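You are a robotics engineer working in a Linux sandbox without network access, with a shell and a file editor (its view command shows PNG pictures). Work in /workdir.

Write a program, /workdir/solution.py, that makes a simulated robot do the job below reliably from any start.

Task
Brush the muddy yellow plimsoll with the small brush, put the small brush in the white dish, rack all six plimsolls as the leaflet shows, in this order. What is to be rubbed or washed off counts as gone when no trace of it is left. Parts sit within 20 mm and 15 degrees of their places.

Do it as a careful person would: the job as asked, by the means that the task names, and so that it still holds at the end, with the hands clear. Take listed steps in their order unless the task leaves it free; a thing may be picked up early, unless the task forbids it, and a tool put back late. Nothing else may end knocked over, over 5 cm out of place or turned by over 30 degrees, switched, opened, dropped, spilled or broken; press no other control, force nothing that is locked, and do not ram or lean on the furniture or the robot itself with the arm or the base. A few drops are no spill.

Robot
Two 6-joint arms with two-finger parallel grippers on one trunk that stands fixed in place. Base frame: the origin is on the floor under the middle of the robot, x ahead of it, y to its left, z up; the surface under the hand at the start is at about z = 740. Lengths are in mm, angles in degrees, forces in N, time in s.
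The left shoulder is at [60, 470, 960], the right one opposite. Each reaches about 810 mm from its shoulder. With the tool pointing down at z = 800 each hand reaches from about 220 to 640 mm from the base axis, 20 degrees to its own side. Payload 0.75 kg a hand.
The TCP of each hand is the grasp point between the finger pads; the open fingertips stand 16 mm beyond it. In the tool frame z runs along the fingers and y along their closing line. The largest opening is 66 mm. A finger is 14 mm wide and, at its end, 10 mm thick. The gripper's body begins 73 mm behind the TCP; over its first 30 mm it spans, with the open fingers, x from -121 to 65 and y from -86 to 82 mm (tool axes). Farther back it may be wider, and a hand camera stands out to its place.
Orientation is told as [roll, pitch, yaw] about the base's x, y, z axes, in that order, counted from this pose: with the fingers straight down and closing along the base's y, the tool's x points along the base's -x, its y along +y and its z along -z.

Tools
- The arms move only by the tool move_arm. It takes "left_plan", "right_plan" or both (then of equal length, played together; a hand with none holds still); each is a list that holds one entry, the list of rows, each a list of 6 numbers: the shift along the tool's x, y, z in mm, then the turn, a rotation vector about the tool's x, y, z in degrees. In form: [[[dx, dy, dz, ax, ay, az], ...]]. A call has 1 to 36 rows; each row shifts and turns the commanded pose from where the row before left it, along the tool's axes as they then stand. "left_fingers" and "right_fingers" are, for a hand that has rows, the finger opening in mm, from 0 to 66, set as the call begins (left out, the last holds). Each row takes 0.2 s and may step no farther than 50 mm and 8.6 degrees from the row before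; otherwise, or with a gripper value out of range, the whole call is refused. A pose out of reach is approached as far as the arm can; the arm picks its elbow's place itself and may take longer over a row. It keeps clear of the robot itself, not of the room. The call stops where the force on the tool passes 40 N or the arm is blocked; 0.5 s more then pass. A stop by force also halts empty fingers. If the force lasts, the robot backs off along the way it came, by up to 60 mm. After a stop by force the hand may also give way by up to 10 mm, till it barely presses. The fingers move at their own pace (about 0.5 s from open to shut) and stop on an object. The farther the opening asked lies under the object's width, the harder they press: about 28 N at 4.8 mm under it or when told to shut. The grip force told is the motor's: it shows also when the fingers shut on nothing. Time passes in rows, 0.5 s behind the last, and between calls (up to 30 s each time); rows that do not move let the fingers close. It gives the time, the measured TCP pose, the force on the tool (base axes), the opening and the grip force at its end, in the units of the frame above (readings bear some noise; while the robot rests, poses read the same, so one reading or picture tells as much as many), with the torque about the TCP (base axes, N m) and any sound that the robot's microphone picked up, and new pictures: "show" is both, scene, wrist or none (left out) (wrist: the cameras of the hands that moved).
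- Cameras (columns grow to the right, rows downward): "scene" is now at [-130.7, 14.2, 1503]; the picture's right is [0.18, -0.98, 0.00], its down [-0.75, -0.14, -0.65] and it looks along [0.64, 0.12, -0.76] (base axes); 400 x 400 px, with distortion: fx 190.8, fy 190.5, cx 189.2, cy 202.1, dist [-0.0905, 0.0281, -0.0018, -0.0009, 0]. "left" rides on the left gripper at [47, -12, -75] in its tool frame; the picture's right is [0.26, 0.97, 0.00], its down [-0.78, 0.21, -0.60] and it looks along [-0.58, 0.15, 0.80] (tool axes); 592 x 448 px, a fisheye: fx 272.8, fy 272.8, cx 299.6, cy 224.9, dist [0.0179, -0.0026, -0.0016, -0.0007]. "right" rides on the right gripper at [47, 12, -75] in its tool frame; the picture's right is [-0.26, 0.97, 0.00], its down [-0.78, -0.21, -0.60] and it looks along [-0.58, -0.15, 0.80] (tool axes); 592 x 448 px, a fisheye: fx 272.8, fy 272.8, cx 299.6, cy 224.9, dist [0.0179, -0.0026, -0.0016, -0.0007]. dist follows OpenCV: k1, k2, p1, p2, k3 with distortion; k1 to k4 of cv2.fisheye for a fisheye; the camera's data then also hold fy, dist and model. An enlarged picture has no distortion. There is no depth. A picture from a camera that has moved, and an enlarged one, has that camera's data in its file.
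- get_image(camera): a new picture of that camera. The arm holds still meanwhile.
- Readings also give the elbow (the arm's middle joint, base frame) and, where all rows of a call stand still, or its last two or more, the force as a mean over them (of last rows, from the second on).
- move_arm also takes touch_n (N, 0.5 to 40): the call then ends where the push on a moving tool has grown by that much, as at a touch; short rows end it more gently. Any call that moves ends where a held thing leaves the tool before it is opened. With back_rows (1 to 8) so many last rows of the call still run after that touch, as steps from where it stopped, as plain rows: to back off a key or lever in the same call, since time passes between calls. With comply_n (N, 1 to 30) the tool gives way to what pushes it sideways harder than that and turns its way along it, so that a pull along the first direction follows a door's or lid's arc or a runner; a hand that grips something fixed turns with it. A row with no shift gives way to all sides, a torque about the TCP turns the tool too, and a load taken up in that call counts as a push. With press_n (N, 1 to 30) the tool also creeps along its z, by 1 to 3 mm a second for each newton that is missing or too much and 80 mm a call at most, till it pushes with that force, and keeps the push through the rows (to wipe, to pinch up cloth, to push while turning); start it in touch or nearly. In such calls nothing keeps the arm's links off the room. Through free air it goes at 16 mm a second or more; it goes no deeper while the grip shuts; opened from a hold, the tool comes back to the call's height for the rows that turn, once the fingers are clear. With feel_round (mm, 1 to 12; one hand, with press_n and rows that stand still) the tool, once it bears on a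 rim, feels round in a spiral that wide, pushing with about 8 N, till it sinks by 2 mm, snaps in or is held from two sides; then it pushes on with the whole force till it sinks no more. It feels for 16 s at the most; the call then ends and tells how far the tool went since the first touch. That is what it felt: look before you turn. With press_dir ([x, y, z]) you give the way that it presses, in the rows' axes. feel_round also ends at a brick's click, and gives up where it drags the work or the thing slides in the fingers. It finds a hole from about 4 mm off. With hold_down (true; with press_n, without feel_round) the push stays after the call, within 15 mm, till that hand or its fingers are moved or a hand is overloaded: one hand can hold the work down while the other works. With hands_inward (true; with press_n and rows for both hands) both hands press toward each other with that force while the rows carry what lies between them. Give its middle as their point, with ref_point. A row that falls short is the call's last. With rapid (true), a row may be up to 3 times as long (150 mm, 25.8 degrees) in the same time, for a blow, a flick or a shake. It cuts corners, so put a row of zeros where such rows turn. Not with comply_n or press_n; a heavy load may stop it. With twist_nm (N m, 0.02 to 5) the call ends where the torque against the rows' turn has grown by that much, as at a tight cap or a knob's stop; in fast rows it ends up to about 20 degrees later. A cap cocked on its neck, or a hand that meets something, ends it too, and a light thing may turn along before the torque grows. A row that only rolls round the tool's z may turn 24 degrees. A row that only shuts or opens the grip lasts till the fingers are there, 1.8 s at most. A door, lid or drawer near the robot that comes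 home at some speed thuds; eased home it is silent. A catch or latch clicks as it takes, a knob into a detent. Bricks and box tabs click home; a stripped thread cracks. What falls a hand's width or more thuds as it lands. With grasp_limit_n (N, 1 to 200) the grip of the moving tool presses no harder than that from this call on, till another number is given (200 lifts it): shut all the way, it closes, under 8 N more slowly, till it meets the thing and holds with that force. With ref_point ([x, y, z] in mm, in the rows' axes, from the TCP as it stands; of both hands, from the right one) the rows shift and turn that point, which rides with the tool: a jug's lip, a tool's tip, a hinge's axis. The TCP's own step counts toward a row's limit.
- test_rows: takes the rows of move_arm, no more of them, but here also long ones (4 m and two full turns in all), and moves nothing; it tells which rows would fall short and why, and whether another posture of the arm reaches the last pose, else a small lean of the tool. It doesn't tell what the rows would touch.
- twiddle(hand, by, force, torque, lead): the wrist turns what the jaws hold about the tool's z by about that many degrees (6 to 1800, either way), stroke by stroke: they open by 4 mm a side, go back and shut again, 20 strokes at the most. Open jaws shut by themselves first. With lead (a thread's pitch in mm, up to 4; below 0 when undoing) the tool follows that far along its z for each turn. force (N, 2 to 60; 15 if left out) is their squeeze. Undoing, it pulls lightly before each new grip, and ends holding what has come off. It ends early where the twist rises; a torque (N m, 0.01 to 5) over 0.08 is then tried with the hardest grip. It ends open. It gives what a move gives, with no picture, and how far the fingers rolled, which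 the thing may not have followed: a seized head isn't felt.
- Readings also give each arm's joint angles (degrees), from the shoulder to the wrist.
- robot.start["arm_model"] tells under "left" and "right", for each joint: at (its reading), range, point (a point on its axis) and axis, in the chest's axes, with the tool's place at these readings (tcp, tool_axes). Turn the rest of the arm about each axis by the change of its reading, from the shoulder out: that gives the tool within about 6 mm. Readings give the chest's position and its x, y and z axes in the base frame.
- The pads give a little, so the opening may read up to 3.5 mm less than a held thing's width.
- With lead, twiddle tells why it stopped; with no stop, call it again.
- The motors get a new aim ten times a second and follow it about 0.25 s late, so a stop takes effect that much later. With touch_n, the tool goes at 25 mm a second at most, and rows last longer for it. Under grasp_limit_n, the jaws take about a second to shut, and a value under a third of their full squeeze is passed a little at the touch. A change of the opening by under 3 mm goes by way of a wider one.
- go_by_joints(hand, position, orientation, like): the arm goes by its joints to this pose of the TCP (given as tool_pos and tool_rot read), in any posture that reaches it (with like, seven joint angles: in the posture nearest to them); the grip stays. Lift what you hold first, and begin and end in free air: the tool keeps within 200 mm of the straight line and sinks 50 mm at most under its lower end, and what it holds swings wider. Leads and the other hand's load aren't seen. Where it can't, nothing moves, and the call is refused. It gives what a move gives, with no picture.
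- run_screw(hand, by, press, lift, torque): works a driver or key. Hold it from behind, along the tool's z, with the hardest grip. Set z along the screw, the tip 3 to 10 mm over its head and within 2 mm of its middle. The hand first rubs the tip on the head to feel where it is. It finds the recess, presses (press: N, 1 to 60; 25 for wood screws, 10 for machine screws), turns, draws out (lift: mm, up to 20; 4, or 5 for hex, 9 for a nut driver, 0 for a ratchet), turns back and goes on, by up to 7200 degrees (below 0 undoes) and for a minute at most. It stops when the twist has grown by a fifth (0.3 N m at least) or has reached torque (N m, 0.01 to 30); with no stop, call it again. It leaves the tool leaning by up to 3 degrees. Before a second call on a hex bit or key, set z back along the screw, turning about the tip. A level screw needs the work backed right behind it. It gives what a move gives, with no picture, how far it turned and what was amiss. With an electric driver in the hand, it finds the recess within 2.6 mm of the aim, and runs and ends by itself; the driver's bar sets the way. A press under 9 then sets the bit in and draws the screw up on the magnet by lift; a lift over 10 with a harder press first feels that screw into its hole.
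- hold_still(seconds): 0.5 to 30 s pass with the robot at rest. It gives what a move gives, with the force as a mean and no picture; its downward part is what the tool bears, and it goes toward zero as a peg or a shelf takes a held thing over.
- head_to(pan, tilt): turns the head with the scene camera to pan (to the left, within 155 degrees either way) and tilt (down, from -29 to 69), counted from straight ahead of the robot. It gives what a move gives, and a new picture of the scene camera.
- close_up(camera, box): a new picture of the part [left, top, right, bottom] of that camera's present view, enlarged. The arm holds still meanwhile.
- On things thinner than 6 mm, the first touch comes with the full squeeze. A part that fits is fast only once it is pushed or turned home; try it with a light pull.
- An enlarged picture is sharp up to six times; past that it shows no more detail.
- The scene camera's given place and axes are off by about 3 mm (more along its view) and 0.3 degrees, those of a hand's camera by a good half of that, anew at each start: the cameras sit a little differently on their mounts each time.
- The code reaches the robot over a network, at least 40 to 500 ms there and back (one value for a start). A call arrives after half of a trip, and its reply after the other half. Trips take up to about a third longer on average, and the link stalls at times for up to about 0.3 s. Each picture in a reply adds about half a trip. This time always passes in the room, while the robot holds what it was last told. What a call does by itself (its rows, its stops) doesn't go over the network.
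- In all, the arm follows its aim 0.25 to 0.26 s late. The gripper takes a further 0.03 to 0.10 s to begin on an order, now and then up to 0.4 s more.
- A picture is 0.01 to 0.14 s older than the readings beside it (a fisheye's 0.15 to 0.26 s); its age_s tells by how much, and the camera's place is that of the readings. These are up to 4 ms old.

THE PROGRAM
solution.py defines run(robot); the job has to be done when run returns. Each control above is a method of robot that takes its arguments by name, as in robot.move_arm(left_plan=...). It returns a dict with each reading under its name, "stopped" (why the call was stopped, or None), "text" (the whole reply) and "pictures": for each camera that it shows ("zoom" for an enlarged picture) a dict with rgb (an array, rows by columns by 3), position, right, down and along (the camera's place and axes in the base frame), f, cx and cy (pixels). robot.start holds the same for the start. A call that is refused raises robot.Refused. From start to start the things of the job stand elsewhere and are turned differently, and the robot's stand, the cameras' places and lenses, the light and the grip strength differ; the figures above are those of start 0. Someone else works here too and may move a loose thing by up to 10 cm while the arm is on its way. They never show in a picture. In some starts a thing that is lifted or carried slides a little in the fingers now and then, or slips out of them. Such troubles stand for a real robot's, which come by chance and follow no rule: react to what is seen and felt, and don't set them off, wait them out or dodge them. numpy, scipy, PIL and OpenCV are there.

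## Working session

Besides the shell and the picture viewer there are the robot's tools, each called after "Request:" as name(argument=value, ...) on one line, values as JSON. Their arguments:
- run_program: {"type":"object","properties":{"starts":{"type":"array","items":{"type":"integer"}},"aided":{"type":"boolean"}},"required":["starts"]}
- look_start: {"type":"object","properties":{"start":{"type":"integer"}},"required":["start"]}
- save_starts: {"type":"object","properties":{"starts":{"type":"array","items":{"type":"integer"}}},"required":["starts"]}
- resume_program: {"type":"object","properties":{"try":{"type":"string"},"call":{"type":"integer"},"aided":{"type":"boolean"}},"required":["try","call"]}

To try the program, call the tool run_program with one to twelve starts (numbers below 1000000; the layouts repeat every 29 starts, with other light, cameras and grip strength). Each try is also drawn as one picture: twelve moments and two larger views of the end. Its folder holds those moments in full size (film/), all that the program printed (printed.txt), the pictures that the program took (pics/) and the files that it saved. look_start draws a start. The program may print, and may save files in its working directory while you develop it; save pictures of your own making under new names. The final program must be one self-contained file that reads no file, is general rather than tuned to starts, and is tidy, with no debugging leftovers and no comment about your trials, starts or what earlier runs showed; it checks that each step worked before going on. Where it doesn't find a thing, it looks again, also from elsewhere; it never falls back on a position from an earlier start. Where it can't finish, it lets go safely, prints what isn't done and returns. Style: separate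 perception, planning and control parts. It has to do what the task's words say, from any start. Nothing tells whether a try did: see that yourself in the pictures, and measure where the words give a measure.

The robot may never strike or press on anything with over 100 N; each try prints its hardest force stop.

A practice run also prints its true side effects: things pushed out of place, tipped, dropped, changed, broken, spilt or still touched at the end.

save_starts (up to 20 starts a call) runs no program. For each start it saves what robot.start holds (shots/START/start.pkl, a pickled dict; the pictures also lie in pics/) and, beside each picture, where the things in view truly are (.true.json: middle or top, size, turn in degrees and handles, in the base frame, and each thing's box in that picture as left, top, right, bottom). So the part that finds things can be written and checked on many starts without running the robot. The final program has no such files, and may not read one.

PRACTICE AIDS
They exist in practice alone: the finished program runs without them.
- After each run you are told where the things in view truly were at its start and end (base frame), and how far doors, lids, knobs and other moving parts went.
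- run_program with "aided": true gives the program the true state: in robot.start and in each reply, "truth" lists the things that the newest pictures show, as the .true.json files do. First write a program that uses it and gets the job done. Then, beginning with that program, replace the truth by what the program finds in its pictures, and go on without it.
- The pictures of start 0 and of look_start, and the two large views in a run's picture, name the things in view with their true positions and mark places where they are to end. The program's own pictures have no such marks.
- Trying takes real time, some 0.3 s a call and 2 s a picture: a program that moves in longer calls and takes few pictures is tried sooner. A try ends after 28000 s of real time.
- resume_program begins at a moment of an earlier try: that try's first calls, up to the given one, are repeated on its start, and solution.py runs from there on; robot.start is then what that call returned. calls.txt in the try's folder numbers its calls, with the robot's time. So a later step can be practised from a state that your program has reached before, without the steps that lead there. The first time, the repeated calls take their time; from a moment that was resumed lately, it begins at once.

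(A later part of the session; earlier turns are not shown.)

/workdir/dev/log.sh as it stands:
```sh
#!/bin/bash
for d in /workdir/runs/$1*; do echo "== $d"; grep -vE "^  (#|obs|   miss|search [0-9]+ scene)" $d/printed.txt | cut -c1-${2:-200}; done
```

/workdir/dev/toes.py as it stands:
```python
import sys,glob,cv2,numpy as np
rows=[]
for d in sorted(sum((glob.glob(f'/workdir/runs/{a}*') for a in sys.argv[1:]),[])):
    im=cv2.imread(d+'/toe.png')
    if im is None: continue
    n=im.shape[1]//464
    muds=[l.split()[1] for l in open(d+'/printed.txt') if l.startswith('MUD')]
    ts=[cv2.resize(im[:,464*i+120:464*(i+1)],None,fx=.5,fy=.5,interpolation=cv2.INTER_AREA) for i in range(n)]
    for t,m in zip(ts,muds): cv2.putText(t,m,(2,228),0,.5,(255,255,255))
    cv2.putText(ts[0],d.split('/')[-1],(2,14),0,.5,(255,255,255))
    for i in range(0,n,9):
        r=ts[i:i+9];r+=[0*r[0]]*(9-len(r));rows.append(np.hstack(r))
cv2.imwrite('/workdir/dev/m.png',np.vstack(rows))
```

View /workdir/dev/m.png

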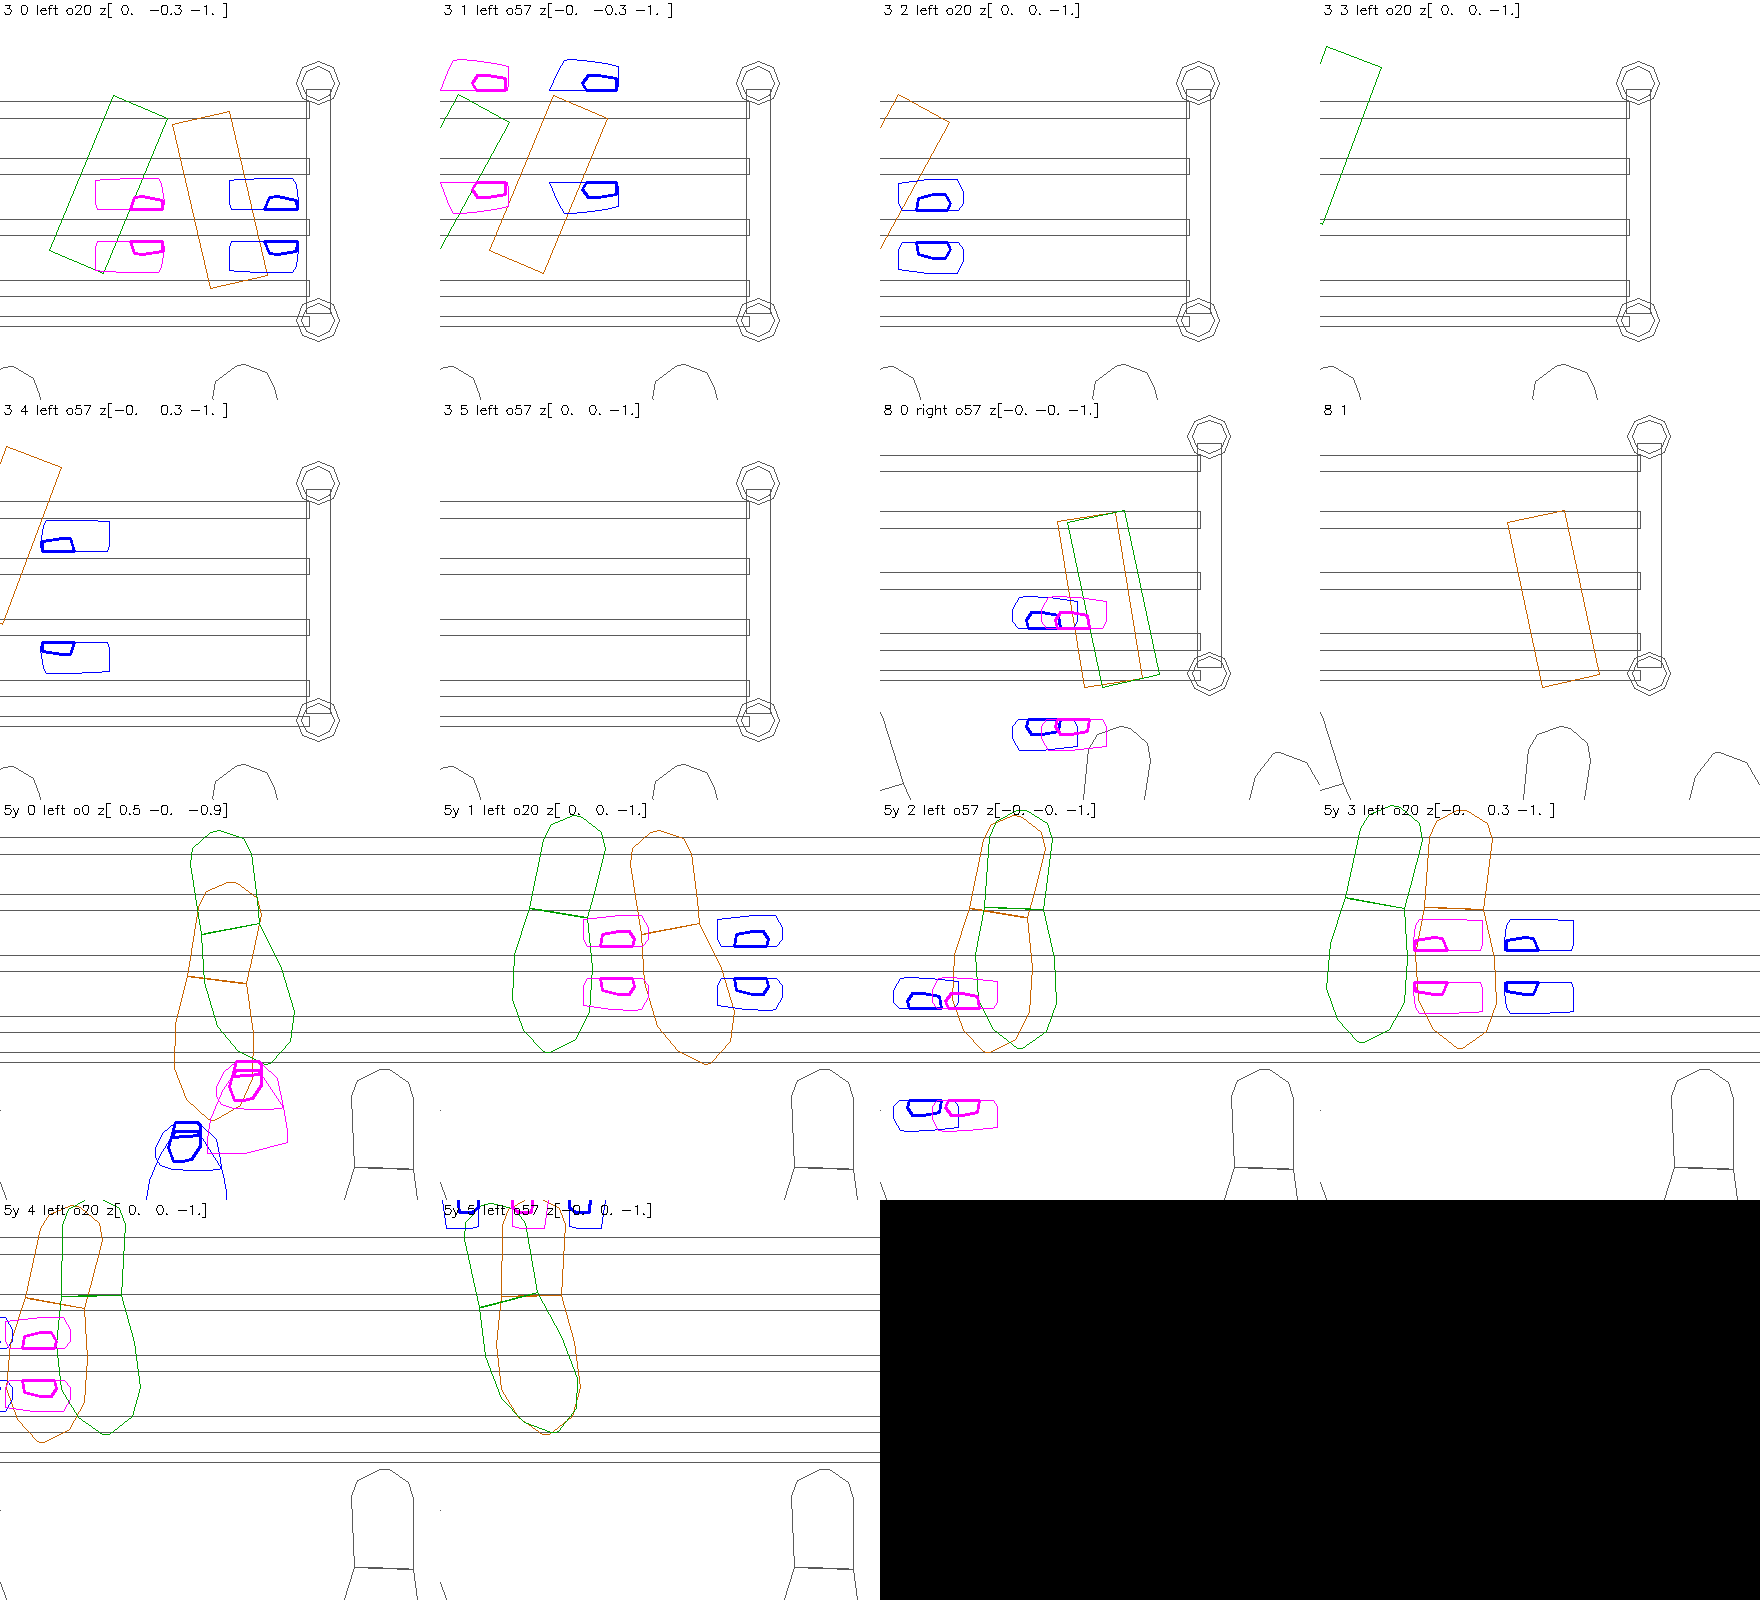

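Request:
run_program(starts=[30,31,38], aided=true)

```text
start 30: the program ran to its end; ended at 1002 s after 354 calls; force stops 0; side effects: none; picture: runs/024_start30/film.png
truly, at the start (base frame, mm): small brush middle [530.0, -119.0, 756.0], turned -16.0 degrees; muddy yellow plimsoll middle [363.0, 146.0, 763.0], turned -177.0 degrees; dish top [504.0, -239.0, 744.0], turned -76.0 degrees; left red plimsoll middle [369.0, -89.0, 763.0], turned 22.0 degrees; right red plimsoll middle [367.0, 394.0, 763.0], turned -165.0 degrees; right yellow plimsoll middle [364.0, 270.0, 763.0], turned -148.0 degrees; left blue plimsoll middle [358.0, 42.0, 763.0], turned -177.0 degrees; right blue plimsoll middle [384.0, 559.0, 763.0], turned 31.0 degrees; white dish middle [504.0, -239.0, 748.0], turned -76.0 degrees; plimsoll leaflet middle [719.0, 111.0, 873.0], turned -85.0 degrees
truly, at the end (base frame, mm): small brush middle [505.0, -240.0, 760.0], turned 13.0 degrees; muddy yellow plimsoll middle [537.0, 237.0, 825.0], turned 0.0 degrees; dish top [504.0, -239.0, 744.0], turned -76.0 degrees; left red plimsoll middle [536.0, 403.0, 825.0], turned 0.0 degrees; right red plimsoll middle [534.0, 328.0, 825.0], turned 0.0 degrees; right yellow plimsoll middle [533.0, 165.0, 825.0], turned 0.0 degrees; left blue plimsoll middle [533.0, 71.0, 825.0], turned 0.0 degrees; right blue plimsoll middle [530.0, 3.0, 825.0], turned 3.0 degrees
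p [ 2.4 -0.6  1.9 -2.8 -4.5 -3.1]
  #341 t974 right rows 9 pos [486.2, 5.2, 868.7] F [0.8, 0.9, 2.9] w 39.7 g 33.1 
     miss [-0.2  0.5  1.4] q [ 52.  50.  52. -17.  56.  58.] run [ 0.2  0.5  6.7 -0.7 -7.9  2.7] lag [ 0.38 -0.89  1.09 -0.38 -1.27  0.37]
  #342 t976 right rows 1 pos [485.9, 5.3, 868.2] F [0.1, 0.0, 2.1] w 39.7 g 32.8 
  obs 140 right rack:21/25 leaflet:4/12 dish:38/38 ryp:11/13 lbp:42/44 brush:35/35 rbp:43/64 grip [ 2.9 -0.7  2.1 -3.3 -4.1 -3.2]
NEAR obs140 rbp least 0.80 False (530,-4,95 y-0 t1) [0.7s]
  #343 t980 right rows 6 pos [484.2, 5.0, 842.3] F [1.1, 2.3, 2.7] w 39.7 g 32.8 
     miss [-1.3  0.7 -1.4] q [ 52.  50.  56. -17.  51.  60.] run [-0.   0.8  3.5 -1.1 -4.8  1.8] lag [ 0.32 -0.82  0.7  -0.64 -0.81  0.49]
  #344 t982 right rows 6 pos [484.6, 5.5, 839.1] F [-5.1, -5.8, 5.1] w 39.5 g 32.2 
     miss [-0.9  1.2  3.4] q [ 52.  51.  56. -18.  51.  60.] run [-0.   0.6  0.3 -0.6 -0.8  0.5] lag [ 0.24 -0.54  0.94 -0.78 -1.18  0.77]
  #345 t984 right rows 4 pos [485.0, 5.7, 837.3] F [1.5, 1.8, 4.3] w 51.5 g 0.0 
  #346 t987 right rows 12 pos [486.1, 6.3, 909.5] F [0.2, 1.3, -4.5] w 51.5 g 0.1 
     miss [0.7 0.6 2. ] q [ 52.  47.  50. -16.  60.  56.] run [-0.1 -4.2 -5.7  2.1  9.2 -4.1] lag [ 0.23 -2.95  0.53 -0.12 -0.71 -0.15]
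  #347 t988 right rows 1 pos [486.1, 6.5, 910.3] F [0.6, 1.0, -5.1] w 51.5 g 0.1 
  obs 141 right rack:22/34 leaflet:15/16 dish:39/39 lyp:23/28 ryp:27/35 lbp:49/57 brush:38/38 rbp:98/103
PLACED rbp [-3.4  4.4 -0.8  0.2  0.7  2.5]
  #348 t996 right rows 26 pos [257.6, -559.1, 1082.3] F [6.2, -2.2, 2.2] w 65.4 g 0.1 
     miss [-0.7  1.3  2. ] q [-28. -29. 113.   4.  92. -28.] run [-80.6 -75.7  63.9  20.   31.9 -84.4] lag [-0.43 -1.01  0.78  0.1  -0.41 -0.54]
  obs 142 scene dish:94/94 brush:49/60
  obs 143 scene rack:60/69 lrp:93/97 rrp:83/97 lyp:41/42
  obs 144 scene rack:78/88 lrp:95/98 rrp:83/97 lyp:88/90 ryp:38/43
  obs 145 scene rack:97/104 lrp:31/31 rrp:83/97 lyp:88/90 ryp:94/98 lbp:25/25
  obs 146 scene rack:97/102 rrp:28/28 lyp:88/90 ryp:93/98 lbp:90/90 rbp:25/25
  obs 147 scene rack:85/88 lyp:22/22 ryp:92/98 lbp:90/90 rbp:87/87
  obs 148 scene dish:94/94 brush:55/60
  obs 149 scene rack:85/88 lyp:22/22 ryp:93/98 lbp:90/90 rbp:90/90
STOCK rack(531,197,0 y-0 t0) leaflet(628,101,0 y5 t0) dish(502,-243,0 y14 t0) lrp(533,399,62 y-1 t0) rrp(531,325,63 y-0 t0) lyp(533,234,63 y-0 t1) ryp(530,161,63 y-0 t0) lbp(530,68,63 y0 t0) brush(502,-243,3 y12 t1) rbp(527,0,63 y3 t0)
The job is done.
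CPU 182.89936833599998

start 31: the program ran to its end; ended at 1604 s after 608 calls; force stops 0; side effects: none; picture: runs/024_start31/film.png
truly, at the start (base frame, mm): small brush middle [503.0, -131.0, 756.0], turned 0.0 degrees; muddy yellow plimsoll middle [348.0, 166.0, 763.0], turned 173.0 degrees; dish top [427.0, -253.0, 744.0], turned -89.0 degrees; left red plimsoll middle [342.0, -143.0, 763.0], turned -10.0 degrees; right red plimsoll middle [360.0, 397.0, 763.0], turned 179.0 degrees; right yellow plimsoll middle [360.0, 252.0, 763.0], turned 178.0 degrees; left blue plimsoll middle [337.0, 22.0, 763.0], turned 174.0 degrees; right blue plimsoll middle [437.0, 589.0, 763.0], turned 24.0 degrees; white dish middle [427.0, -253.0, 748.0], turned -89.0 degrees
truly, at the end (base frame, mm): small brush middle [486.0, -111.0, 758.0], turned 19.0 degrees; muddy yellow plimsoll middle [330.0, 158.0, 763.0], turned -137.0 degrees; dish top [430.0, -273.0, 744.0], turned -91.0 degrees; left red plimsoll middle [342.0, -143.0, 763.0], turned -10.0 degrees; right red plimsoll middle [360.0, 397.0, 763.0], turned 179.0 degrees; right yellow plimsoll middle [360.0, 252.0, 763.0], turned 178.0 degrees; left blue plimsoll middle [337.0, 22.0, 763.0], turned 174.0 degrees; right blue plimsoll middle [437.0, 589.0, 763.0], turned 24.0 degrees
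3.5] w 65.8 g 0.1 
  obs 265 right rack:142/143 lrp:109/110 rrp:66/80 lyp:27/54 ryp:48/72 lbp:43/43 rbp:50/58
  search 62 right brush none [0.5s]
  #600 t1576 right rows 18 pos [426.4, -122.6, 924.1] F [-1.3, -1.2, 0.8] w 65.8 g 0.1 
     miss [-0.8  2.1 -2.4] q [43. 34. 66.  1. 82. 44.] run [ -0.    0.1  -0.2   0.2   0.5 100. ] lag [ 0.17 -1.04 -0.56  0.15  0.52  0.07]
  #601 t1577 right rows 1 pos [426.5, -122.6, 924.1] F [-1.3, -1.1, 0.5] w 65.8 g 0.1 
  obs 266 right rack:46/51 lrp:53/59 lbp:35/37
  search 63 right brush none [0.5s]
  #602 t1582 right rows 14 pos [302.6, -30.1, 963.5] F [-0.8, -1.9, -5.3] w 65.8 g 0.0 
     miss [ 1.9 -0.6  0.4] q [61. 32. 61.  1. 89. -7.] run [ 18.   -2.   -4.1  -0.3   5.9 -50.2] lag [ 0.42 -2.6  -0.24  0.13  0.   -0.52]
  #603 t1583 right rows 1 pos [302.6, -29.9, 963.9] F [0.3, -1.3, -4.6] w 65.8 g 0.0 
  obs 267 right rack:200/211 leaflet:5/11 lrp:69/75 rrp:24/41 lyp:35/71 ryp:32/55 lbp:101/106 rbp:32/38
  search 64 right brush none [0.6s]
  #604 t1587 right rows 12 pos [300.9, -28.6, 927.7] F [1.6, 0.8, 3.6] w 65.8 g 0.1 
     miss [ 0.3  0.5 -0.3] q [ 61.  33.  67.   1.  82. -56.] run [  0.2   0.9   5.3   0.1  -6.2 -49.8] lag [ 0.28 -0.89  0.03  0.28  0.22 -0.65]
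  #605 t1588 right rows 1 pos [300.9, -28.7, 927.4] F [0.3, 1.0, 4.0] w 65.8 g 0.0 
  obs 268 right rack:72/76 rrp:46/55 lyp:34/57 ryp:37/50 lbp:98/104 rbp:31/35
  search 65 right brush (474,-113,-0 y19 t0) [0.5s]
PUSHED to (474,-113,-0 y19 t0)
LEG brush from (474,-113,-0 y19 t0) right cost 2.6 final False to (325,-50,0 y0 t0) grasp x -30 axis [ 0.3  0.  -0.9] [2s]
  #606 t1596 right rows 18 pos [453.6, -121.3, 834.2] F [8.6, 8.7, -4.3] w 52.6 g 0.1 
     miss [1.7 0.5 1.3] q [ 45.  33.  88. -12.  43.  29.] run [-16.3  -0.3  21.8 -12.8 -38.8  85.3] lag [ 0.09 -2.61  0.26  0.24  0.16 -0.34]
  #607 t1597 right rows 1 pos [453.5, -121.4, 834.4] F [7.4, 7.8, -4.7] w 52.6 g 0.0 
  obs 269 right rack:24/27 leaflet:3/14 lbp:18/18 brush:24/60
NEAR obs269 brush least 0.62 False (474,-113,-0 y19 t0) [0.6s]
  search 66 right brush none [0.5s]
trouble: not where it was: the brush
  #608 t1604 right rows 22 pos [253.4, -546.1, 1080.3] F [6.4, -1.1, 2.9] w 52.6 g 0.0 
     miss [-1.6  4.3  0. ] q [-22. -28. 113.   0.  96. -28.] run [-67.4 -59.3  23.5  12.5  53.7 -57.2] lag [-0.65 -0.18 -0.88  0.36  1.   -1.07]
Not done: put the brush in the dish; rack the red plimsolls; rack the yellow plimsolls; rack the blue plimsolls; see that all is in its place
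CPU 392.719819158

start 38: the program ran to its end; ended at 544 s after 221 calls; force stops 0; side effects: none; picture: runs/024_start38/film.png
truly, at the start (base frame, mm): small brush middle [601.0, -115.0, 756.0], turned 6.0 degrees; muddy yellow plimsoll middle [369.0, 118.0, 763.0], turned 175.0 degrees; dish top [546.0, -262.0, 744.0], turned -56.0 degrees; left red plimsoll middle [335.0, -105.0, 763.0], turned 6.0 degrees; right red plimsoll middle [338.0, 369.0, 763.0], turned -172.0 degrees; right yellow plimsoll middle [359.0, 255.0, 763.0], turned -156.0 degrees; left blue plimsoll middle [329.0, 4.0, 763.0], turned 168.0 degrees; right blue plimsoll middle [346.0, 560.0, 763.0], turned -40.0 degrees; white dish middle [546.0, -262.0, 748.0], turned -56.0 degrees; plimsoll leaflet middle [750.0, 232.0, 873.0], turned -87.0 degrees
truly, at the end (base frame, mm): small brush middle [544.0, -263.0, 760.0], turned 34.0 degrees; muddy yellow plimsoll middle [536.0, 238.0, 825.0], turned 0.0 degrees; dish top [546.0, -262.0, 744.0], turned -56.0 degrees; left red plimsoll middle [533.0, 401.0, 825.0], turned 0.0 degrees; right red plimsoll middle [535.0, 331.0, 825.0], turned 1.0 degrees; right yellow plimsoll middle [535.0, 163.0, 825.0], turned 0.0 degrees; left blue plimsoll middle [533.0, 73.0, 825.0], turned 1.0 degrees; right blue plimsoll middle [534.0, -4.0, 825.0], turned -3.0 degrees
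g [ 0.04  0.18 -2.38 -0.31  0.62 -0.27]
  #210 t521 left rows 1 pos [493.7, -3.8, 850.5] F [-7.2, 11.2, 0.8] w 39.7 g 32.9 
  obs 82 left rack:31/45 leaflet:2/16 dish:15/16 ryp:14/14 lbp:34/39 rbp:39/67 brush:20/20 grip [ 0.4  1.6  3.2  1.  -2.1  2.9]
NEAR obs82 rbp least 0.71 False (529,8,88 y1 t1) [0.7s]
  #211 t525 left rows 7 pos [494.1, -4.1, 829.0] F [2.2, -6.0, 4.5] w 39.7 g 32.6 
     miss [-0.6  2.5 -3.4] q [ 54.  57.  47. -26.  59.  65.] run [ 0.1  0.9  2.1 -0.9 -3.9  1.8] lag [ 0.03  0.04 -1.1   0.17  0.27 -0.21]
  #212 t526 left rows 5 pos [494.0, -5.7, 830.0] F [0.6, -1.5, 1.3] w 39.7 g 33.1 
     miss [-0.7  0.9 -2.4] q [ 54.  57.  47. -25.  59.  64.] run [-0.  -0.  -0.6  0.4 -0.  -0.1] lag [ 0.12  0.01 -1.67  0.02  0.37 -0.18]
  #213 t528 left rows 6 pos [495.2, -6.9, 829.4] F [-9.5, 12.7, 5.0] w 39.7 g 33.2 
     miss [ 0.5 -0.3  5.1] q [ 54.  57.  46. -26.  59.  64.] run [ 0.1  0.6  0.1 -0.6 -0.8  0.5] lag [ 0.18  0.27 -1.06 -0.41 -0.43  0.27]
  #214 t530 left rows 4 pos [495.5, -8.2, 825.0] F [4.6, -5.5, 1.9] w 52.2 g 0.0 
  #215 t532 left rows 11 pos [492.4, -7.1, 895.6] F [3.9, -5.6, -5.0] w 52.2 g 0.0 
     miss [-3.3  0.9  0.5] q [ 54.  53.  41. -24.  67.  60.] run [ 0.  -3.7 -6.2  2.   9.2 -4.4] lag [ 0.06 -1.32 -2.68  0.03  0.8  -0.28]
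  #216 t533 left rows 1 pos [492.4, -7.2, 896.1] F [4.0, -4.8, -4.8] w 52.2 g 0.0 
  obs 83 left rack:28/37 leaflet:12/19 dish:34/35 rrp:16/22 ryp:30/39 lbp:52/66 rbp:87/95 brush:29/29
PLACED rbp [-0.2 -3.3  0.5  0.1  0.8 -2.6]
  #217 t540 left rows 28 pos [257.3, 598.8, 1081.7] F [4.2, 2.0, 1.9] w 65.7 g 0.0 
     miss [1.3 0.8 1. ] q [-32. -23. 109.  -1.  94. -30.] run [-86.3 -77.   68.6  22.1  26.5 -89.2] lag [ 0.5  -1.01  0.09 -0.02  0.21  0.73]
  obs 84 scene dish:93/94 brush:55/60
  obs 85 scene rack:80/92 rrp:86/98 lyp:91/91 ryp:66/68 lrp:93/99
  obs 86 scene rack:102/115 rrp:83/98 lyp:90/91 ryp:94/96 lbp:47/47 lrp:67/71
  obs 87 scene rack:102/115 rrp:84/98 lyp:90/91 ryp:95/98 lbp:49/49 lrp:67/71
  obs 88 scene rack:89/94 lyp:52/52 ryp:94/98 lbp:88/88 rbp:79/79
  obs 89 scene rack:89/94 lyp:52/52 ryp:94/98 lbp:88/88 rbp:80/80
  obs 90 scene dish:93/94 brush:59/60
  obs 91 scene rack:79/92 rrp:84/98 lyp:92/92 ryp:67/70 lrp:93/99
STOCK rack(529,206,-0 y0 t0) leaflet(663,234,0 y3 t0) dish(545,-256,-0 y34 t1) rrp(530,336,62 y1 t1) lyp(531,244,62 y-0 t0) ryp(530,168,62 y-0 t0) lbp(529,79,62 y1 t0) rbp(530,2,63 y-3 t0) brush(543,-257,3 y33 t1) lrp(527,406,62 y1 t0)
The job is done.
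CPU 101.42201672
```

```bash
cd /workdir; ./dev/log.sh 024 150 | grep -v "  search .* none"; python dev/toes.py 024
```

```text
== /workdir/runs/024_start30
STOCK rack(531,197,0 y-0 t0) leaflet(634,101,0 y3 t0) dish(502,-241,-0 y14 t0) lrp(367,-91,0 y22 t0) rrp(366,392,0 y-165 t0) lyp(362,144,-0 y-177 t0) 
MUD 3.02 lyp scene at (362,144,-0 y-177 t0)
MUD 0.14 ryp scene at (363,268,0 y-148 t0)
STOP None [6s]
LEG brush from (527,-122,0 y-16 t0) right cost 7.2 final False to (350,-175,-0 y-158 t0) grasp x 15 axis [-0.  0. -1.] [5s]
NEAR obs17 brush least 0.71 True (526,-122,-1 y-16 t0) [0.7s]
NEAR obs19 brush least 0.62 False (526,-122,64 y-16 t0) [0.8s]
trouble: the brush can't be made out in the right hand
STOCK rack(531,197,0 y-0 t0) leaflet(634,100,0 y3 t0) dish(502,-242,-0 y13 t0) lrp(366,-91,0 y22 t0) rrp(365,392,-0 y-165 t0) lyp(361,144,0 y-177 t0) 
STOP None [4s]
LEG brush from (526,-122,-0 y-18 t0) right cost 8.6 final False to (350,-175,0 y-158 t0) grasp x 15 axis [-0.  0. -1.] [5s]
NEAR obs30 brush least 0.62 False (524,-123,65 y-17 t0) [0.7s]
trouble: the brush can't be made out in the right hand
STOCK rack(531,197,0 y-0 t0) leaflet(634,100,0 y3 t0) dish(502,-242,-0 y13 t0) lrp(366,-91,1 y22 t0) rrp(365,392,-0 y-165 t0) lyp(361,144,0 y-177 t0) 
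STOP None [4s]
LEG brush from (523,-124,0 y-19 t0) right cost 8.4 final False to (350,-175,0 y-158 t0) grasp x 30 axis [ 0.  0. -1.] [4s]
trouble: the right arm stopped: stopped in row 10 (right hand): the held thing left the tool; the commanded pose is now the measured one
the brush has slipped out of the right hand
STOCK rack(531,197,0 y-0 t0) leaflet(634,100,0 y3 t0) dish(502,-242,-0 y13 t0) lrp(366,-91,1 y22 t0) rrp(365,392,-0 y-165 t0) lyp(361,144,0 y-177 t0) 
STOP None [4s]
LEG brush from (524,-125,0 y-19 t0) right cost 8.6 final False to (350,-175,0 y22 t0) grasp x -15 axis [-0.2  0.  -1. ] [4s]
PLACED brush [-1.5 -0.4 -2.3 -0.   0.  -0.8]
LEG brush from (349,-176,-2 y22 t0) right cost 2.1 final True to (309,141,29 y-87 t11) grasp x 0 axis [-0.5  0.  -0.9] [0s]
MUD 2.87 lyp right at (362,143,0 y-177 t0)
SCRUB right depth 3.5 bearing 90 contact 0.0 hold 4
MUD 2.16 lyp right at (362,143,0 y-177 t0)
SCRUB right depth 3.5 bearing 104 contact 0.0 hold 5
MUD 1.50 lyp right at (362,144,0 y-177 t0)
SCRUB right depth 3.5 bearing 104 contact 0.0 hold 4
MUD 0.37 lyp right at (362,144,0 y-177 t1)
SCRUB right depth 3.5 bearing 104 contact 0.0 hold 4
MUD 0.31 lyp right at (362,144,0 y-178 t1)
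LEG brush from (249,62,99 y-74 t12) right cost 3.9 final False to (350,-175,-0 y23 t0) grasp x 4 axis [-0.5  0.  -0.9] [4s]
PLACED brush [ 4.6  0.2 -0.8  0.  -0.  -0.5]
LEG brush from (354,-173,-1 y22 t0) right cost 0.0 final True to (501,-242,4 y13 t0) grasp x 0 axis [ 0.  0. -1.] [0s]
PLACED brush [ 1.1 -1.2 -2.6 -0.2  0.1 -0.7]
LEG rrp from (365,391,-0 y-165 t0) left cost 0.2 final True to (531,326,63 y-0 t0) grasp x -38 axis [-0.  0. -1.] [0s]
PLACED rrp [-0.1 -1.3 -1.7  0.1  0.3 -0.3]
LEG lrp from (365,-90,1 y22 t0) right cost 3.8 final False to (350,-75,0 y-45 t0) grasp x -25 axis [ 0.  0. -1.] [2s]
PLACED lrp [-2.  -0.4  0.9 -0.1 -0.3 -0.1]
LEG lrp from (348,-74,1 y-45 t0) left cost 0.4 final True to (531,399,63 y-0 t0) grasp x -38 axis [ 0.2  0.  -1. ] [0s]
PLACED lrp [ 1.1  1.  -1.4  0.2  0.3 -0.5]
LEG lyp from (362,144,0 y-178 t1) left cost 0.2 final True to (530,234,63 y-0 t0) grasp x -38 axis [-0.  0. -1.] [0s]
PLACED lyp [ 2.6 -0.3 -0.2  0.1  0.4  0.1]
LEG ryp from (361,268,0 y-148 t0) left cost 0.9 final True to (530,161,63 y-0 t0) grasp x -25 axis [-0.2  0.  -1. ] [0s]
PLACED ryp [-0.9  0.6  0.2  0.2  0.2  0.5]
LEG lbp from (354,40,0 y-177 t0) left cost 0.9 final True to (530,69,63 y-0 t0) grasp x -38 axis [ 0.2  0.  -1. ] [0s]
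NEAR obs116 lbp least 0.62 True (531,68,129 y-1 t3) [0.7s]
NEAR obs118 lbp least 0.82 False (530,71,92 y-0 t0) [0.7s]
PLACED lbp [ 0.1 -0.2 -0.8  0.   0.5  0.5]
LEG rbp from (382,556,-0 y32 t0) left cost 5.0 final False to (325,-25,-0 y112 t0) grasp x -25 axis [-0.2  0.  -1. ] [3s]
trouble: the left arm stopped: stopped in row 11 (left hand): the held thing left the tool; the commanded pose is now the measured one
the right blue plimsoll has slipped out of the left hand
STOCK rack(531,198,-0 y-0 t0) leaflet(630,101,0 y5 t0) dish(501,-242,0 y14 t0) lrp(533,399,62 y-1 t0) rrp(531,325,62 y-0 t0) lyp(533,234,63 y-0 t0) ry
LEG rbp from (376,548,-0 y34 t0) left cost 5.2 final False to (350,-25,0 y-45 t0) grasp x -25 axis [ 0.  0. -1.] [2s]
NEAR obs134 rbp least 0.83 False (350,-24,29 y-45 t1) [0.7s]
PLACED rbp [-0.2  1.4 -0.2  0.2 -0.4 -0.3]
LEG rbp from (351,-24,-0 y-45 t0) right cost 2.2 final True to (530,-4,64 y-0 t0) grasp x -38 axis [ 0.5  0.  -0.9] [0s]
NEAR obs140 rbp least 0.80 False (530,-4,95 y-0 t1) [0.7s]
PLACED rbp [-3.4  4.4 -0.8  0.2  0.7  2.5]
STOCK rack(531,197,0 y-0 t0) leaflet(628,101,0 y5 t0) dish(502,-243,0 y14 t0) lrp(533,399,62 y-1 t0) rrp(531,325,63 y-0 t0) lyp(533,234,63 y-0 t1) ryp
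The job is done.
CPU 182.89936833599998
== /workdir/runs/024_start31
STOCK rack(529,196,-0 y-0 t0) leaflet(693,180,0 y-7 t0) dish(423,-257,-0 y1 t0) lrp(339,-147,0 y-9 t0) rrp(357,392,-0 y179 t0) lyp(345,163,0 y173 t0) 
MUD 3.11 lyp scene at (345,162,0 y173 t0)
MUD 0.12 ryp scene at (357,248,0 y177 t0)
STOP (325,150,0 y-135 t0) [10s]
LEG lyp from (345,162,0 y173 t0) left cost 0.6 final True to (325,150,0 y-135 t0) grasp x -25 axis [ 0.  0. -1.] [0s]
PLACED lyp [-1.9  1.2  0.9  0.  -0.1  0.4]
LEG brush from (499,-134,0 y-0 t0) right cost 2.0 final True to (290,113,30 y135 t11) grasp x 0 axis [ 0.3  0.  -0.9] [1s]
trouble: the right camera can't get a clear view of the left yellow plimsoll
STOCK rack(529,195,0 y-0 t0) leaflet(693,180,0 y-7 t0) dish(423,-258,-0 y1 t0) lrp(339,-147,-0 y-10 t0) rrp(357,392,-0 y179 t0) lyp(326,150,1 y-134 t0
MUD 3.07 lyp right at (326,149,1 y-134 t0)
SCRUB right depth 3.5 bearing -104 contact -12.0 hold -3
MUD 3.06 lyp right at (327,149,1 y-135 t0)
SCRUB right depth 5.0 bearing -76 contact 0.0 hold -3
trouble: the right camera can't get a clear view of the left yellow plimsoll
STOCK rack(529,195,0 y-0 t0) leaflet(692,180,0 y-6 t0) dish(423,-257,-0 y1 t0) lrp(339,-147,-0 y-10 t0) rrp(357,392,-0 y179 t0) lyp(327,153,1 y-136 t0
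SCRUB right depth 5.0 bearing -104 contact -12.0 hold -2
MUD 0.15 lyp right at (328,153,1 y-137 t0)
SCRUB right depth 5.0 bearing -104 contact -12.0 hold -3
MUD 0.14 lyp right at (328,153,1 y-137 t0)
LEG brush from (343,105,108 y120 t10) right cost 0.0 final True to (423,-257,4 y-179 t1) grasp x -3 axis [ 0.4 -0.1 -0.9] [0s]
NEAR obs53 brush least 0.62 False (424,-257,4 y-179 t0) [0.6s]
  search 13 right dish (211,-15,-0 y-40 t0) [1.1s]
  search 14 right brush (427,-277,-0 y-6 t0) [0.8s]
trouble: not where it was: the dish and the brush
  search 18 right dish (684,43,0 y-92 t0) [1.0s]
STOCK rack(529,196,-0 y-0 t0) leaflet(691,180,0 y-5 t1) lrp(339,-147,-0 y-10 t0) rrp(357,392,-0 y179 t0) lyp(327,154,1 y-137 t0) ryp(357,248,0 y177 t0
LEG brush from (430,-279,0 y-7 t0) right cost 0.3 final False to (350,-75,0 y0 t0) grasp x 0 axis [-0.  0. -1.] [2s]
PLACED brush [-1.9  0.2 -1.2 -0.1  0.1 -0.4]
LEG brush from (348,-75,-1 y-0 t0) right cost 0.3 final False to (350,-75,0 y-0 t0) grasp x 0 axis [-0.  0. -1.] [3s]
PLACED brush [-1.6 -0.2 -1.2 -0.1  0.1 -0.7]
LEG brush from (349,-75,-1 y-1 t0) right cost 0.3 final False to (350,-75,0 y-0 t0) grasp x 0 axis [-0.  0. -1.] [3s]
PLACED brush [-0.1  0.2 -1.  -0.1  0.1 -0.9]
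LEG brush from (350,-75,-1 y-1 t0) right cost 0.3 final False to (350,-75,0 y-0 t0) grasp x 0 axis [-0.  0. -1.] [3s]
PLACED brush [-1.1  0.5 -0.8 -0.1  0.  -0.8]
trouble: the brush gets no nearer to its place
STOCK rack(529,196,-0 y-0 t0) leaflet(691,179,0 y-6 t1) lrp(338,-147,-0 y-10 t0) rrp(357,392,-0 y179 t0) lyp(327,154,1 y-136 t1) ryp(357,248,0 y177 t0
LEG brush from (349,-75,-1 y-1 t0) right cost 0.4 final False to (350,-75,0 y0 t0) grasp x 0 axis [ 0.  0. -1.] [3s]
PLACED brush [-0.2  1.5  1.1  0.   0.1 -0.6]
LEG brush from (350,-73,1 y-1 t0) right cost 0.3 final False to (350,-75,0 y0 t0) grasp x 0 axis [ 0.  0. -1.] [3s]
PLACED brush [-0.  -0.5 -0.1  0.  -0.1 -1. ]
LEG brush from (350,-75,-0 y-1 t0) right cost 0.3 final False to (350,-75,0 y-0 t0) grasp x 0 axis [ 0.  0. -1.] [2s]
PLACED brush [ 0.1 -0.9 -0.3  0.  -0.1 -0.6]
LEG brush from (350,-76,-0 y-1 t0) right cost 0.4 final False to (350,-75,0 y0 t0) grasp x 0 axis [ 0.  0. -1.] [3s]
PLACED brush [-0.7  0.4 -0.3 -0.  -0.1 -0.3]
trouble: the brush gets no nearer to its place
STOCK rack(529,196,-0 y-0 t0) leaflet(689,181,0 y-7 t1) lrp(338,-147,0 y-10 t0) rrp(357,392,-0 y179 t0) lyp(328,154,1 y-136 t1) ryp(357,248,0 y177 t0)
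LEG brush from (349,-74,-0 y-0 t0) right cost 1.0 final False to (350,-75,0 y-0 t0) grasp x 0 axis [ 0.3  0.  -0.9] [3s]
PLACED brush [ 1.4  1.9 -0.8 -0.  -0.1 -1. ]
LEG brush from (351,-73,-1 y-1 t0) right cost 1.0 final False to (350,-75,0 y-0 t0) grasp x 0 axis [ 0.3  0.  -0.9] [3s]
PLACED brush [-0.6  0.8 -0.5 -0.  -0.  -0.3]
LEG brush from (349,-74,-0 y-0 t0) right cost 1.0 final False to (350,-75,0 y-0 t0) grasp x 0 axis [ 0.3  0.  -0.9] [3s]
PLACED brush [-0.   0.9 -0.6 -0.  -0.  -1.7]
LEG brush from (350,-74,-0 y-2 t0) right cost 1.0 final False to (350,-75,-0 y-0 t0) grasp x 0 axis [ 0.3  0.  -0.9] [2s]
PLACED brush [-0.   0.7 -0.6 -0.1 -0.  -0.9]
trouble: the brush gets no nearer to its place
STOCK rack(529,196,-0 y-0 t0) leaflet(690,180,0 y-7 t1) lrp(338,-147,0 y-10 t0) rrp(357,392,-0 y179 t0) lyp(327,154,1 y-136 t1) ryp(357,248,0 y177 t0)
LEG brush from (350,-74,-0 y-1 t0) left cost 1.5 final False to (350,-75,0 y-22 t0) grasp x 0 axis [ 0.3  0.  -0.9] [3s]
NEAR obs163 brush least 0.62 True (298,-74,-1 y-1 t0) [0.6s]
trouble: the brush lies otherwise than was thought
STOCK rack(529,196,-0 y-0 t0) leaflet(690,180,0 y-7 t1) lrp(338,-147,0 y-10 t0) rrp(357,392,-0 y179 t0) lyp(328,154,1 y-136 t1) ryp(357,248,0 y177 t0)
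LEG brush from (298,-74,-1 y-1 t0) right cost 1.5 final False to (500,-150,0 y-180 t0) grasp x 15 axis [-0.2  0.  -1. ] [2s]
PLACED brush [-0.5 -2.5  1.2  0.  -0.3 -1. ]
LEG brush from (501,-148,1 y179 t0) right cost 0.4 final False to (500,-150,0 y-180 t0) grasp x 0 axis [ 0.  0. -1.] [3s]
PLACED brush [ 0.5 -0.5 -1.2  0.1 -0.1 -0.3]
LEG brush from (500,-150,-1 y180 t0) right cost 0.4 final False to (500,-150,0 y-180 t0) grasp x 0 axis [ 0.  0. -1.] [3s]
PLACED brush [ 0.5  0.2 -1.1  0.1 -0.1 -1.4]
LEG brush from (500,-150,-1 y179 t0) right cost 0.4 final False to (500,-150,0 y-180 t0) grasp x 0 axis [ 0.  0. -1.] [3s]
PLACED brush [-2.4 -2.  -1.   0.1 -0.  -1.1]
trouble: the brush gets no nearer to its place
STOCK rack(529,196,0 y-0 t0) leaflet(690,180,0 y-7 t1) lrp(338,-147,0 y-10 t0) rrp(357,392,0 y179 t0) lyp(328,154,1 y-136 t1) ryp(357,248,0 y177 t0) l
LEG brush from (502,-148,-1 y178 t0) right cost 0.4 final False to (500,-150,-0 y-180 t0) grasp x 0 axis [-0.  0. -1.] [2s]
PLACED brush [ 0.   0.1  0.1  0.   0.1 -0.8]
LEG brush from (500,-150,0 y179 t0) right cost 0.4 final False to (500,-150,0 y-180 t0) grasp x 0 axis [-0.  0. -1.] [2s]
trouble: the brush has slid in the right hand
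the brush has slipped out of the right hand
  search 27 right brush (502,-82,0 y-2 t0) [0.5s]
STOCK rack(529,196,0 y-0 t0) leaflet(688,179,0 y-6 t1) lrp(338,-147,0 y-10 t0) rrp(357,392,0 y179 t0) lyp(327,154,1 y-136 t1) ryp(357,247,0 y177 t0) l
PUSH right open 0 [439.8 -85.7 774.9] -> [ 473.6 -119.7  774.9] axis [ 0.   0.5 -0.9] from (502,-82,0 y-2 t0) expect (530,-92,0 y21 t0) [27s]
NEAR obs228 brush least 0.62 False (502,-82,0 y-2 t0) [0.6s]
NEAR obs229 brush least 0.62 False (502,-82,0 y-2 t0) [0.5s]
  search 46 right brush (534,-91,0 y2 t0) [0.6s]
PUSHED to (534,-91,0 y2 t0)
PUSH right open 57 [ 464.2 -137.2  764. ] -> [ 493.9 -166.9  764. ] axis [ 0.3 -0.  -1. ] from (534,-91,0 y2 t0) expect (547,-96,0 y20 t0) [30s]
NEAR obs248 brush least 0.79 False (535,-89,0 y3 t0) [0.6s]
  search 56 right brush (549,-91,-0 y9 t0) [0.6s]
PUSHED to (549,-91,-0 y9 t0)
PUSH right open 57 [ 615.2 -125.4  776.9] -> [ 531.2 -125.3  776.9] axis [ 0.5 -0.  -0.9] from (549,-91,0 y9 t0) expect (467,-90,0 y8 t0) [17s]
NEAR obs259 brush least 0.68 False (549,-91,-0 y9 t0) [0.5s]
NEAR obs260 brush least 0.66 False (549,-91,-0 y9 t0) [0.5s]
  search 65 right brush (474,-113,-0 y19 t0) [0.5s]
PUSHED to (474,-113,-0 y19 t0)
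LEG brush from (474,-113,-0 y19 t0) right cost 2.6 final False to (325,-50,0 y0 t0) grasp x -30 axis [ 0.3  0.  -0.9] [2s]
NEAR obs269 brush least 0.62 False (474,-113,-0 y19 t0) [0.6s]
trouble: not where it was: the brush
Not done: put the brush in the dish; rack the red plimsolls; rack the yellow plimsolls; rack the blue plimsolls; see that all is in its place
CPU 392.719819158
== /workdir/runs/024_start38
STOCK rack(528,206,0 y0 t0) leaflet(667,234,0 y5 t0) dish(544,-255,-0 y35 t1) lrp(334,-100,0 y7 t0) rrp(334,374,0 y-171 t0) lyp(365,123,0 y175 t0) ryp
MUD 2.94 lyp scene at (365,123,0 y175 t0)
MUD 0.12 ryp scene at (355,260,0 y-155 t0)
STOP None [5s]
LEG brush from (598,-108,-0 y6 t0) right cost 6.2 final True to (314,140,29 y85 t11) grasp x -15 axis [ 0.3  0.  -0.9] [0s]
MUD 3.04 lyp right at (365,123,0 y176 t0)
SCRUB right depth 3.5 bearing -90 contact -12.0 hold -17
MUD 1.89 lyp right at (365,123,0 y175 t0)
SCRUB right depth 3.5 bearing -90 contact -12.0 hold -17
MUD 0.18 lyp right at (365,123,0 y175 t0)
SCRUB right depth 3.5 bearing -90 contact -12.0 hold -16
MUD 0.39 lyp right at (364,124,0 y175 t0)
LEG brush from (194,160,108 y85 t11) right cost 0.3 final True to (544,-255,4 y34 t1) grasp x -16 axis [ 0.3  0.  -0.9] [0s]
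PLACED brush [-0.8 -0.3 -2.5 -0.4  0.1 -0.4]
LEG rrp from (334,373,-0 y-172 t0) left cost 0.3 final True to (527,335,64 y1 t0) grasp x -38 axis [-0.  0. -1.] [0s]
PLACED rrp [ 0.9  0.3 -2.  -0.   0.3  0.6]
LEG lrp from (333,-100,0 y7 t0) right cost 4.3 final False to (325,-75,0 y-23 t0) grasp x -25 axis [ 0.  0. -1.] [2s]
NEAR obs39 lrp least 0.62 False (333,-100,0 y7 t0) [0.6s]
  search 13 right lrp (306,-164,0 y-5 t0) [0.6s]
trouble: not where it was: the left red plimsoll
STOCK rack(529,206,-0 y0 t0) leaflet(666,235,0 y5 t0) dish(544,-255,0 y34 t1) rrp(529,336,62 y1 t0) lyp(366,123,0 y175 t0) ryp(355,259,1 y-155 t0) lbp
LEG lrp from (306,-164,0 y-5 t0) right cost 4.3 final False to (325,-75,0 y-22 t0) grasp x -25 axis [ 0.  0. -1.] [2s]
PLACED lrp [-1.   0.8  0.7 -0.1 -0.3  0.1]
LEG lrp from (325,-74,1 y-22 t0) left cost 1.0 final True to (526,407,63 y0 t0) grasp x -25 axis [ 0.2  0.  -1. ] [0s]
PLACED lrp [-0.4 -1.5 -1.5 -0.1  0.4  0.2]
LEG ryp from (355,260,1 y-155 t0) left cost 0.5 final True to (529,169,63 y0 t0) grasp x -25 axis [ 0.  0. -1.] [0s]
PLACED ryp [-0.1 -1.2  0.3  0.   0.4 -0.1]
LEG lyp from (365,123,0 y175 t0) left cost 0.4 final True to (528,242,63 y0 t0) grasp x -38 axis [-0.2  0.  -1. ] [0s]
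NEAR obs69 lyp least 0.82 False (529,243,130 y-0 t1) [0.8s]
PLACED lyp [ 2.1  1.7 -0.6  0.   0.3 -0.3]
LEG lbp from (326,9,-0 y168 t0) left cost 1.5 final True to (530,77,63 y0 t0) grasp x -25 axis [ 0.2  0.  -1. ] [0s]
PLACED lbp [-0.9  1.2 -0.9 -0.2  0.5  1. ]
LEG rbp from (340,563,-0 y-40 t0) left cost 2.7 final True to (530,4,63 y0 t0) grasp x -38 axis [ 0.5  0.  -0.9] [0s]
NEAR obs80 rbp least 0.69 False (343,565,73 y-38 t3) [0.8s]
NEAR obs81 rbp least 0.65 False (526,6,134 y1 t1) [1.1s]
NEAR obs82 rbp least 0.71 False (529,8,88 y1 t1) [0.7s]
PLACED rbp [-0.2 -3.3  0.5  0.1  0.8 -2.6]
STOCK rack(529,206,-0 y0 t0) leaflet(663,234,0 y3 t0) dish(545,-256,-0 y34 t1) rrp(530,336,62 y1 t1) lyp(531,244,62 y-0 t0) ryp(530,168,62 y-0 t0) lbp
The job is done.
CPU 101.42201672
```

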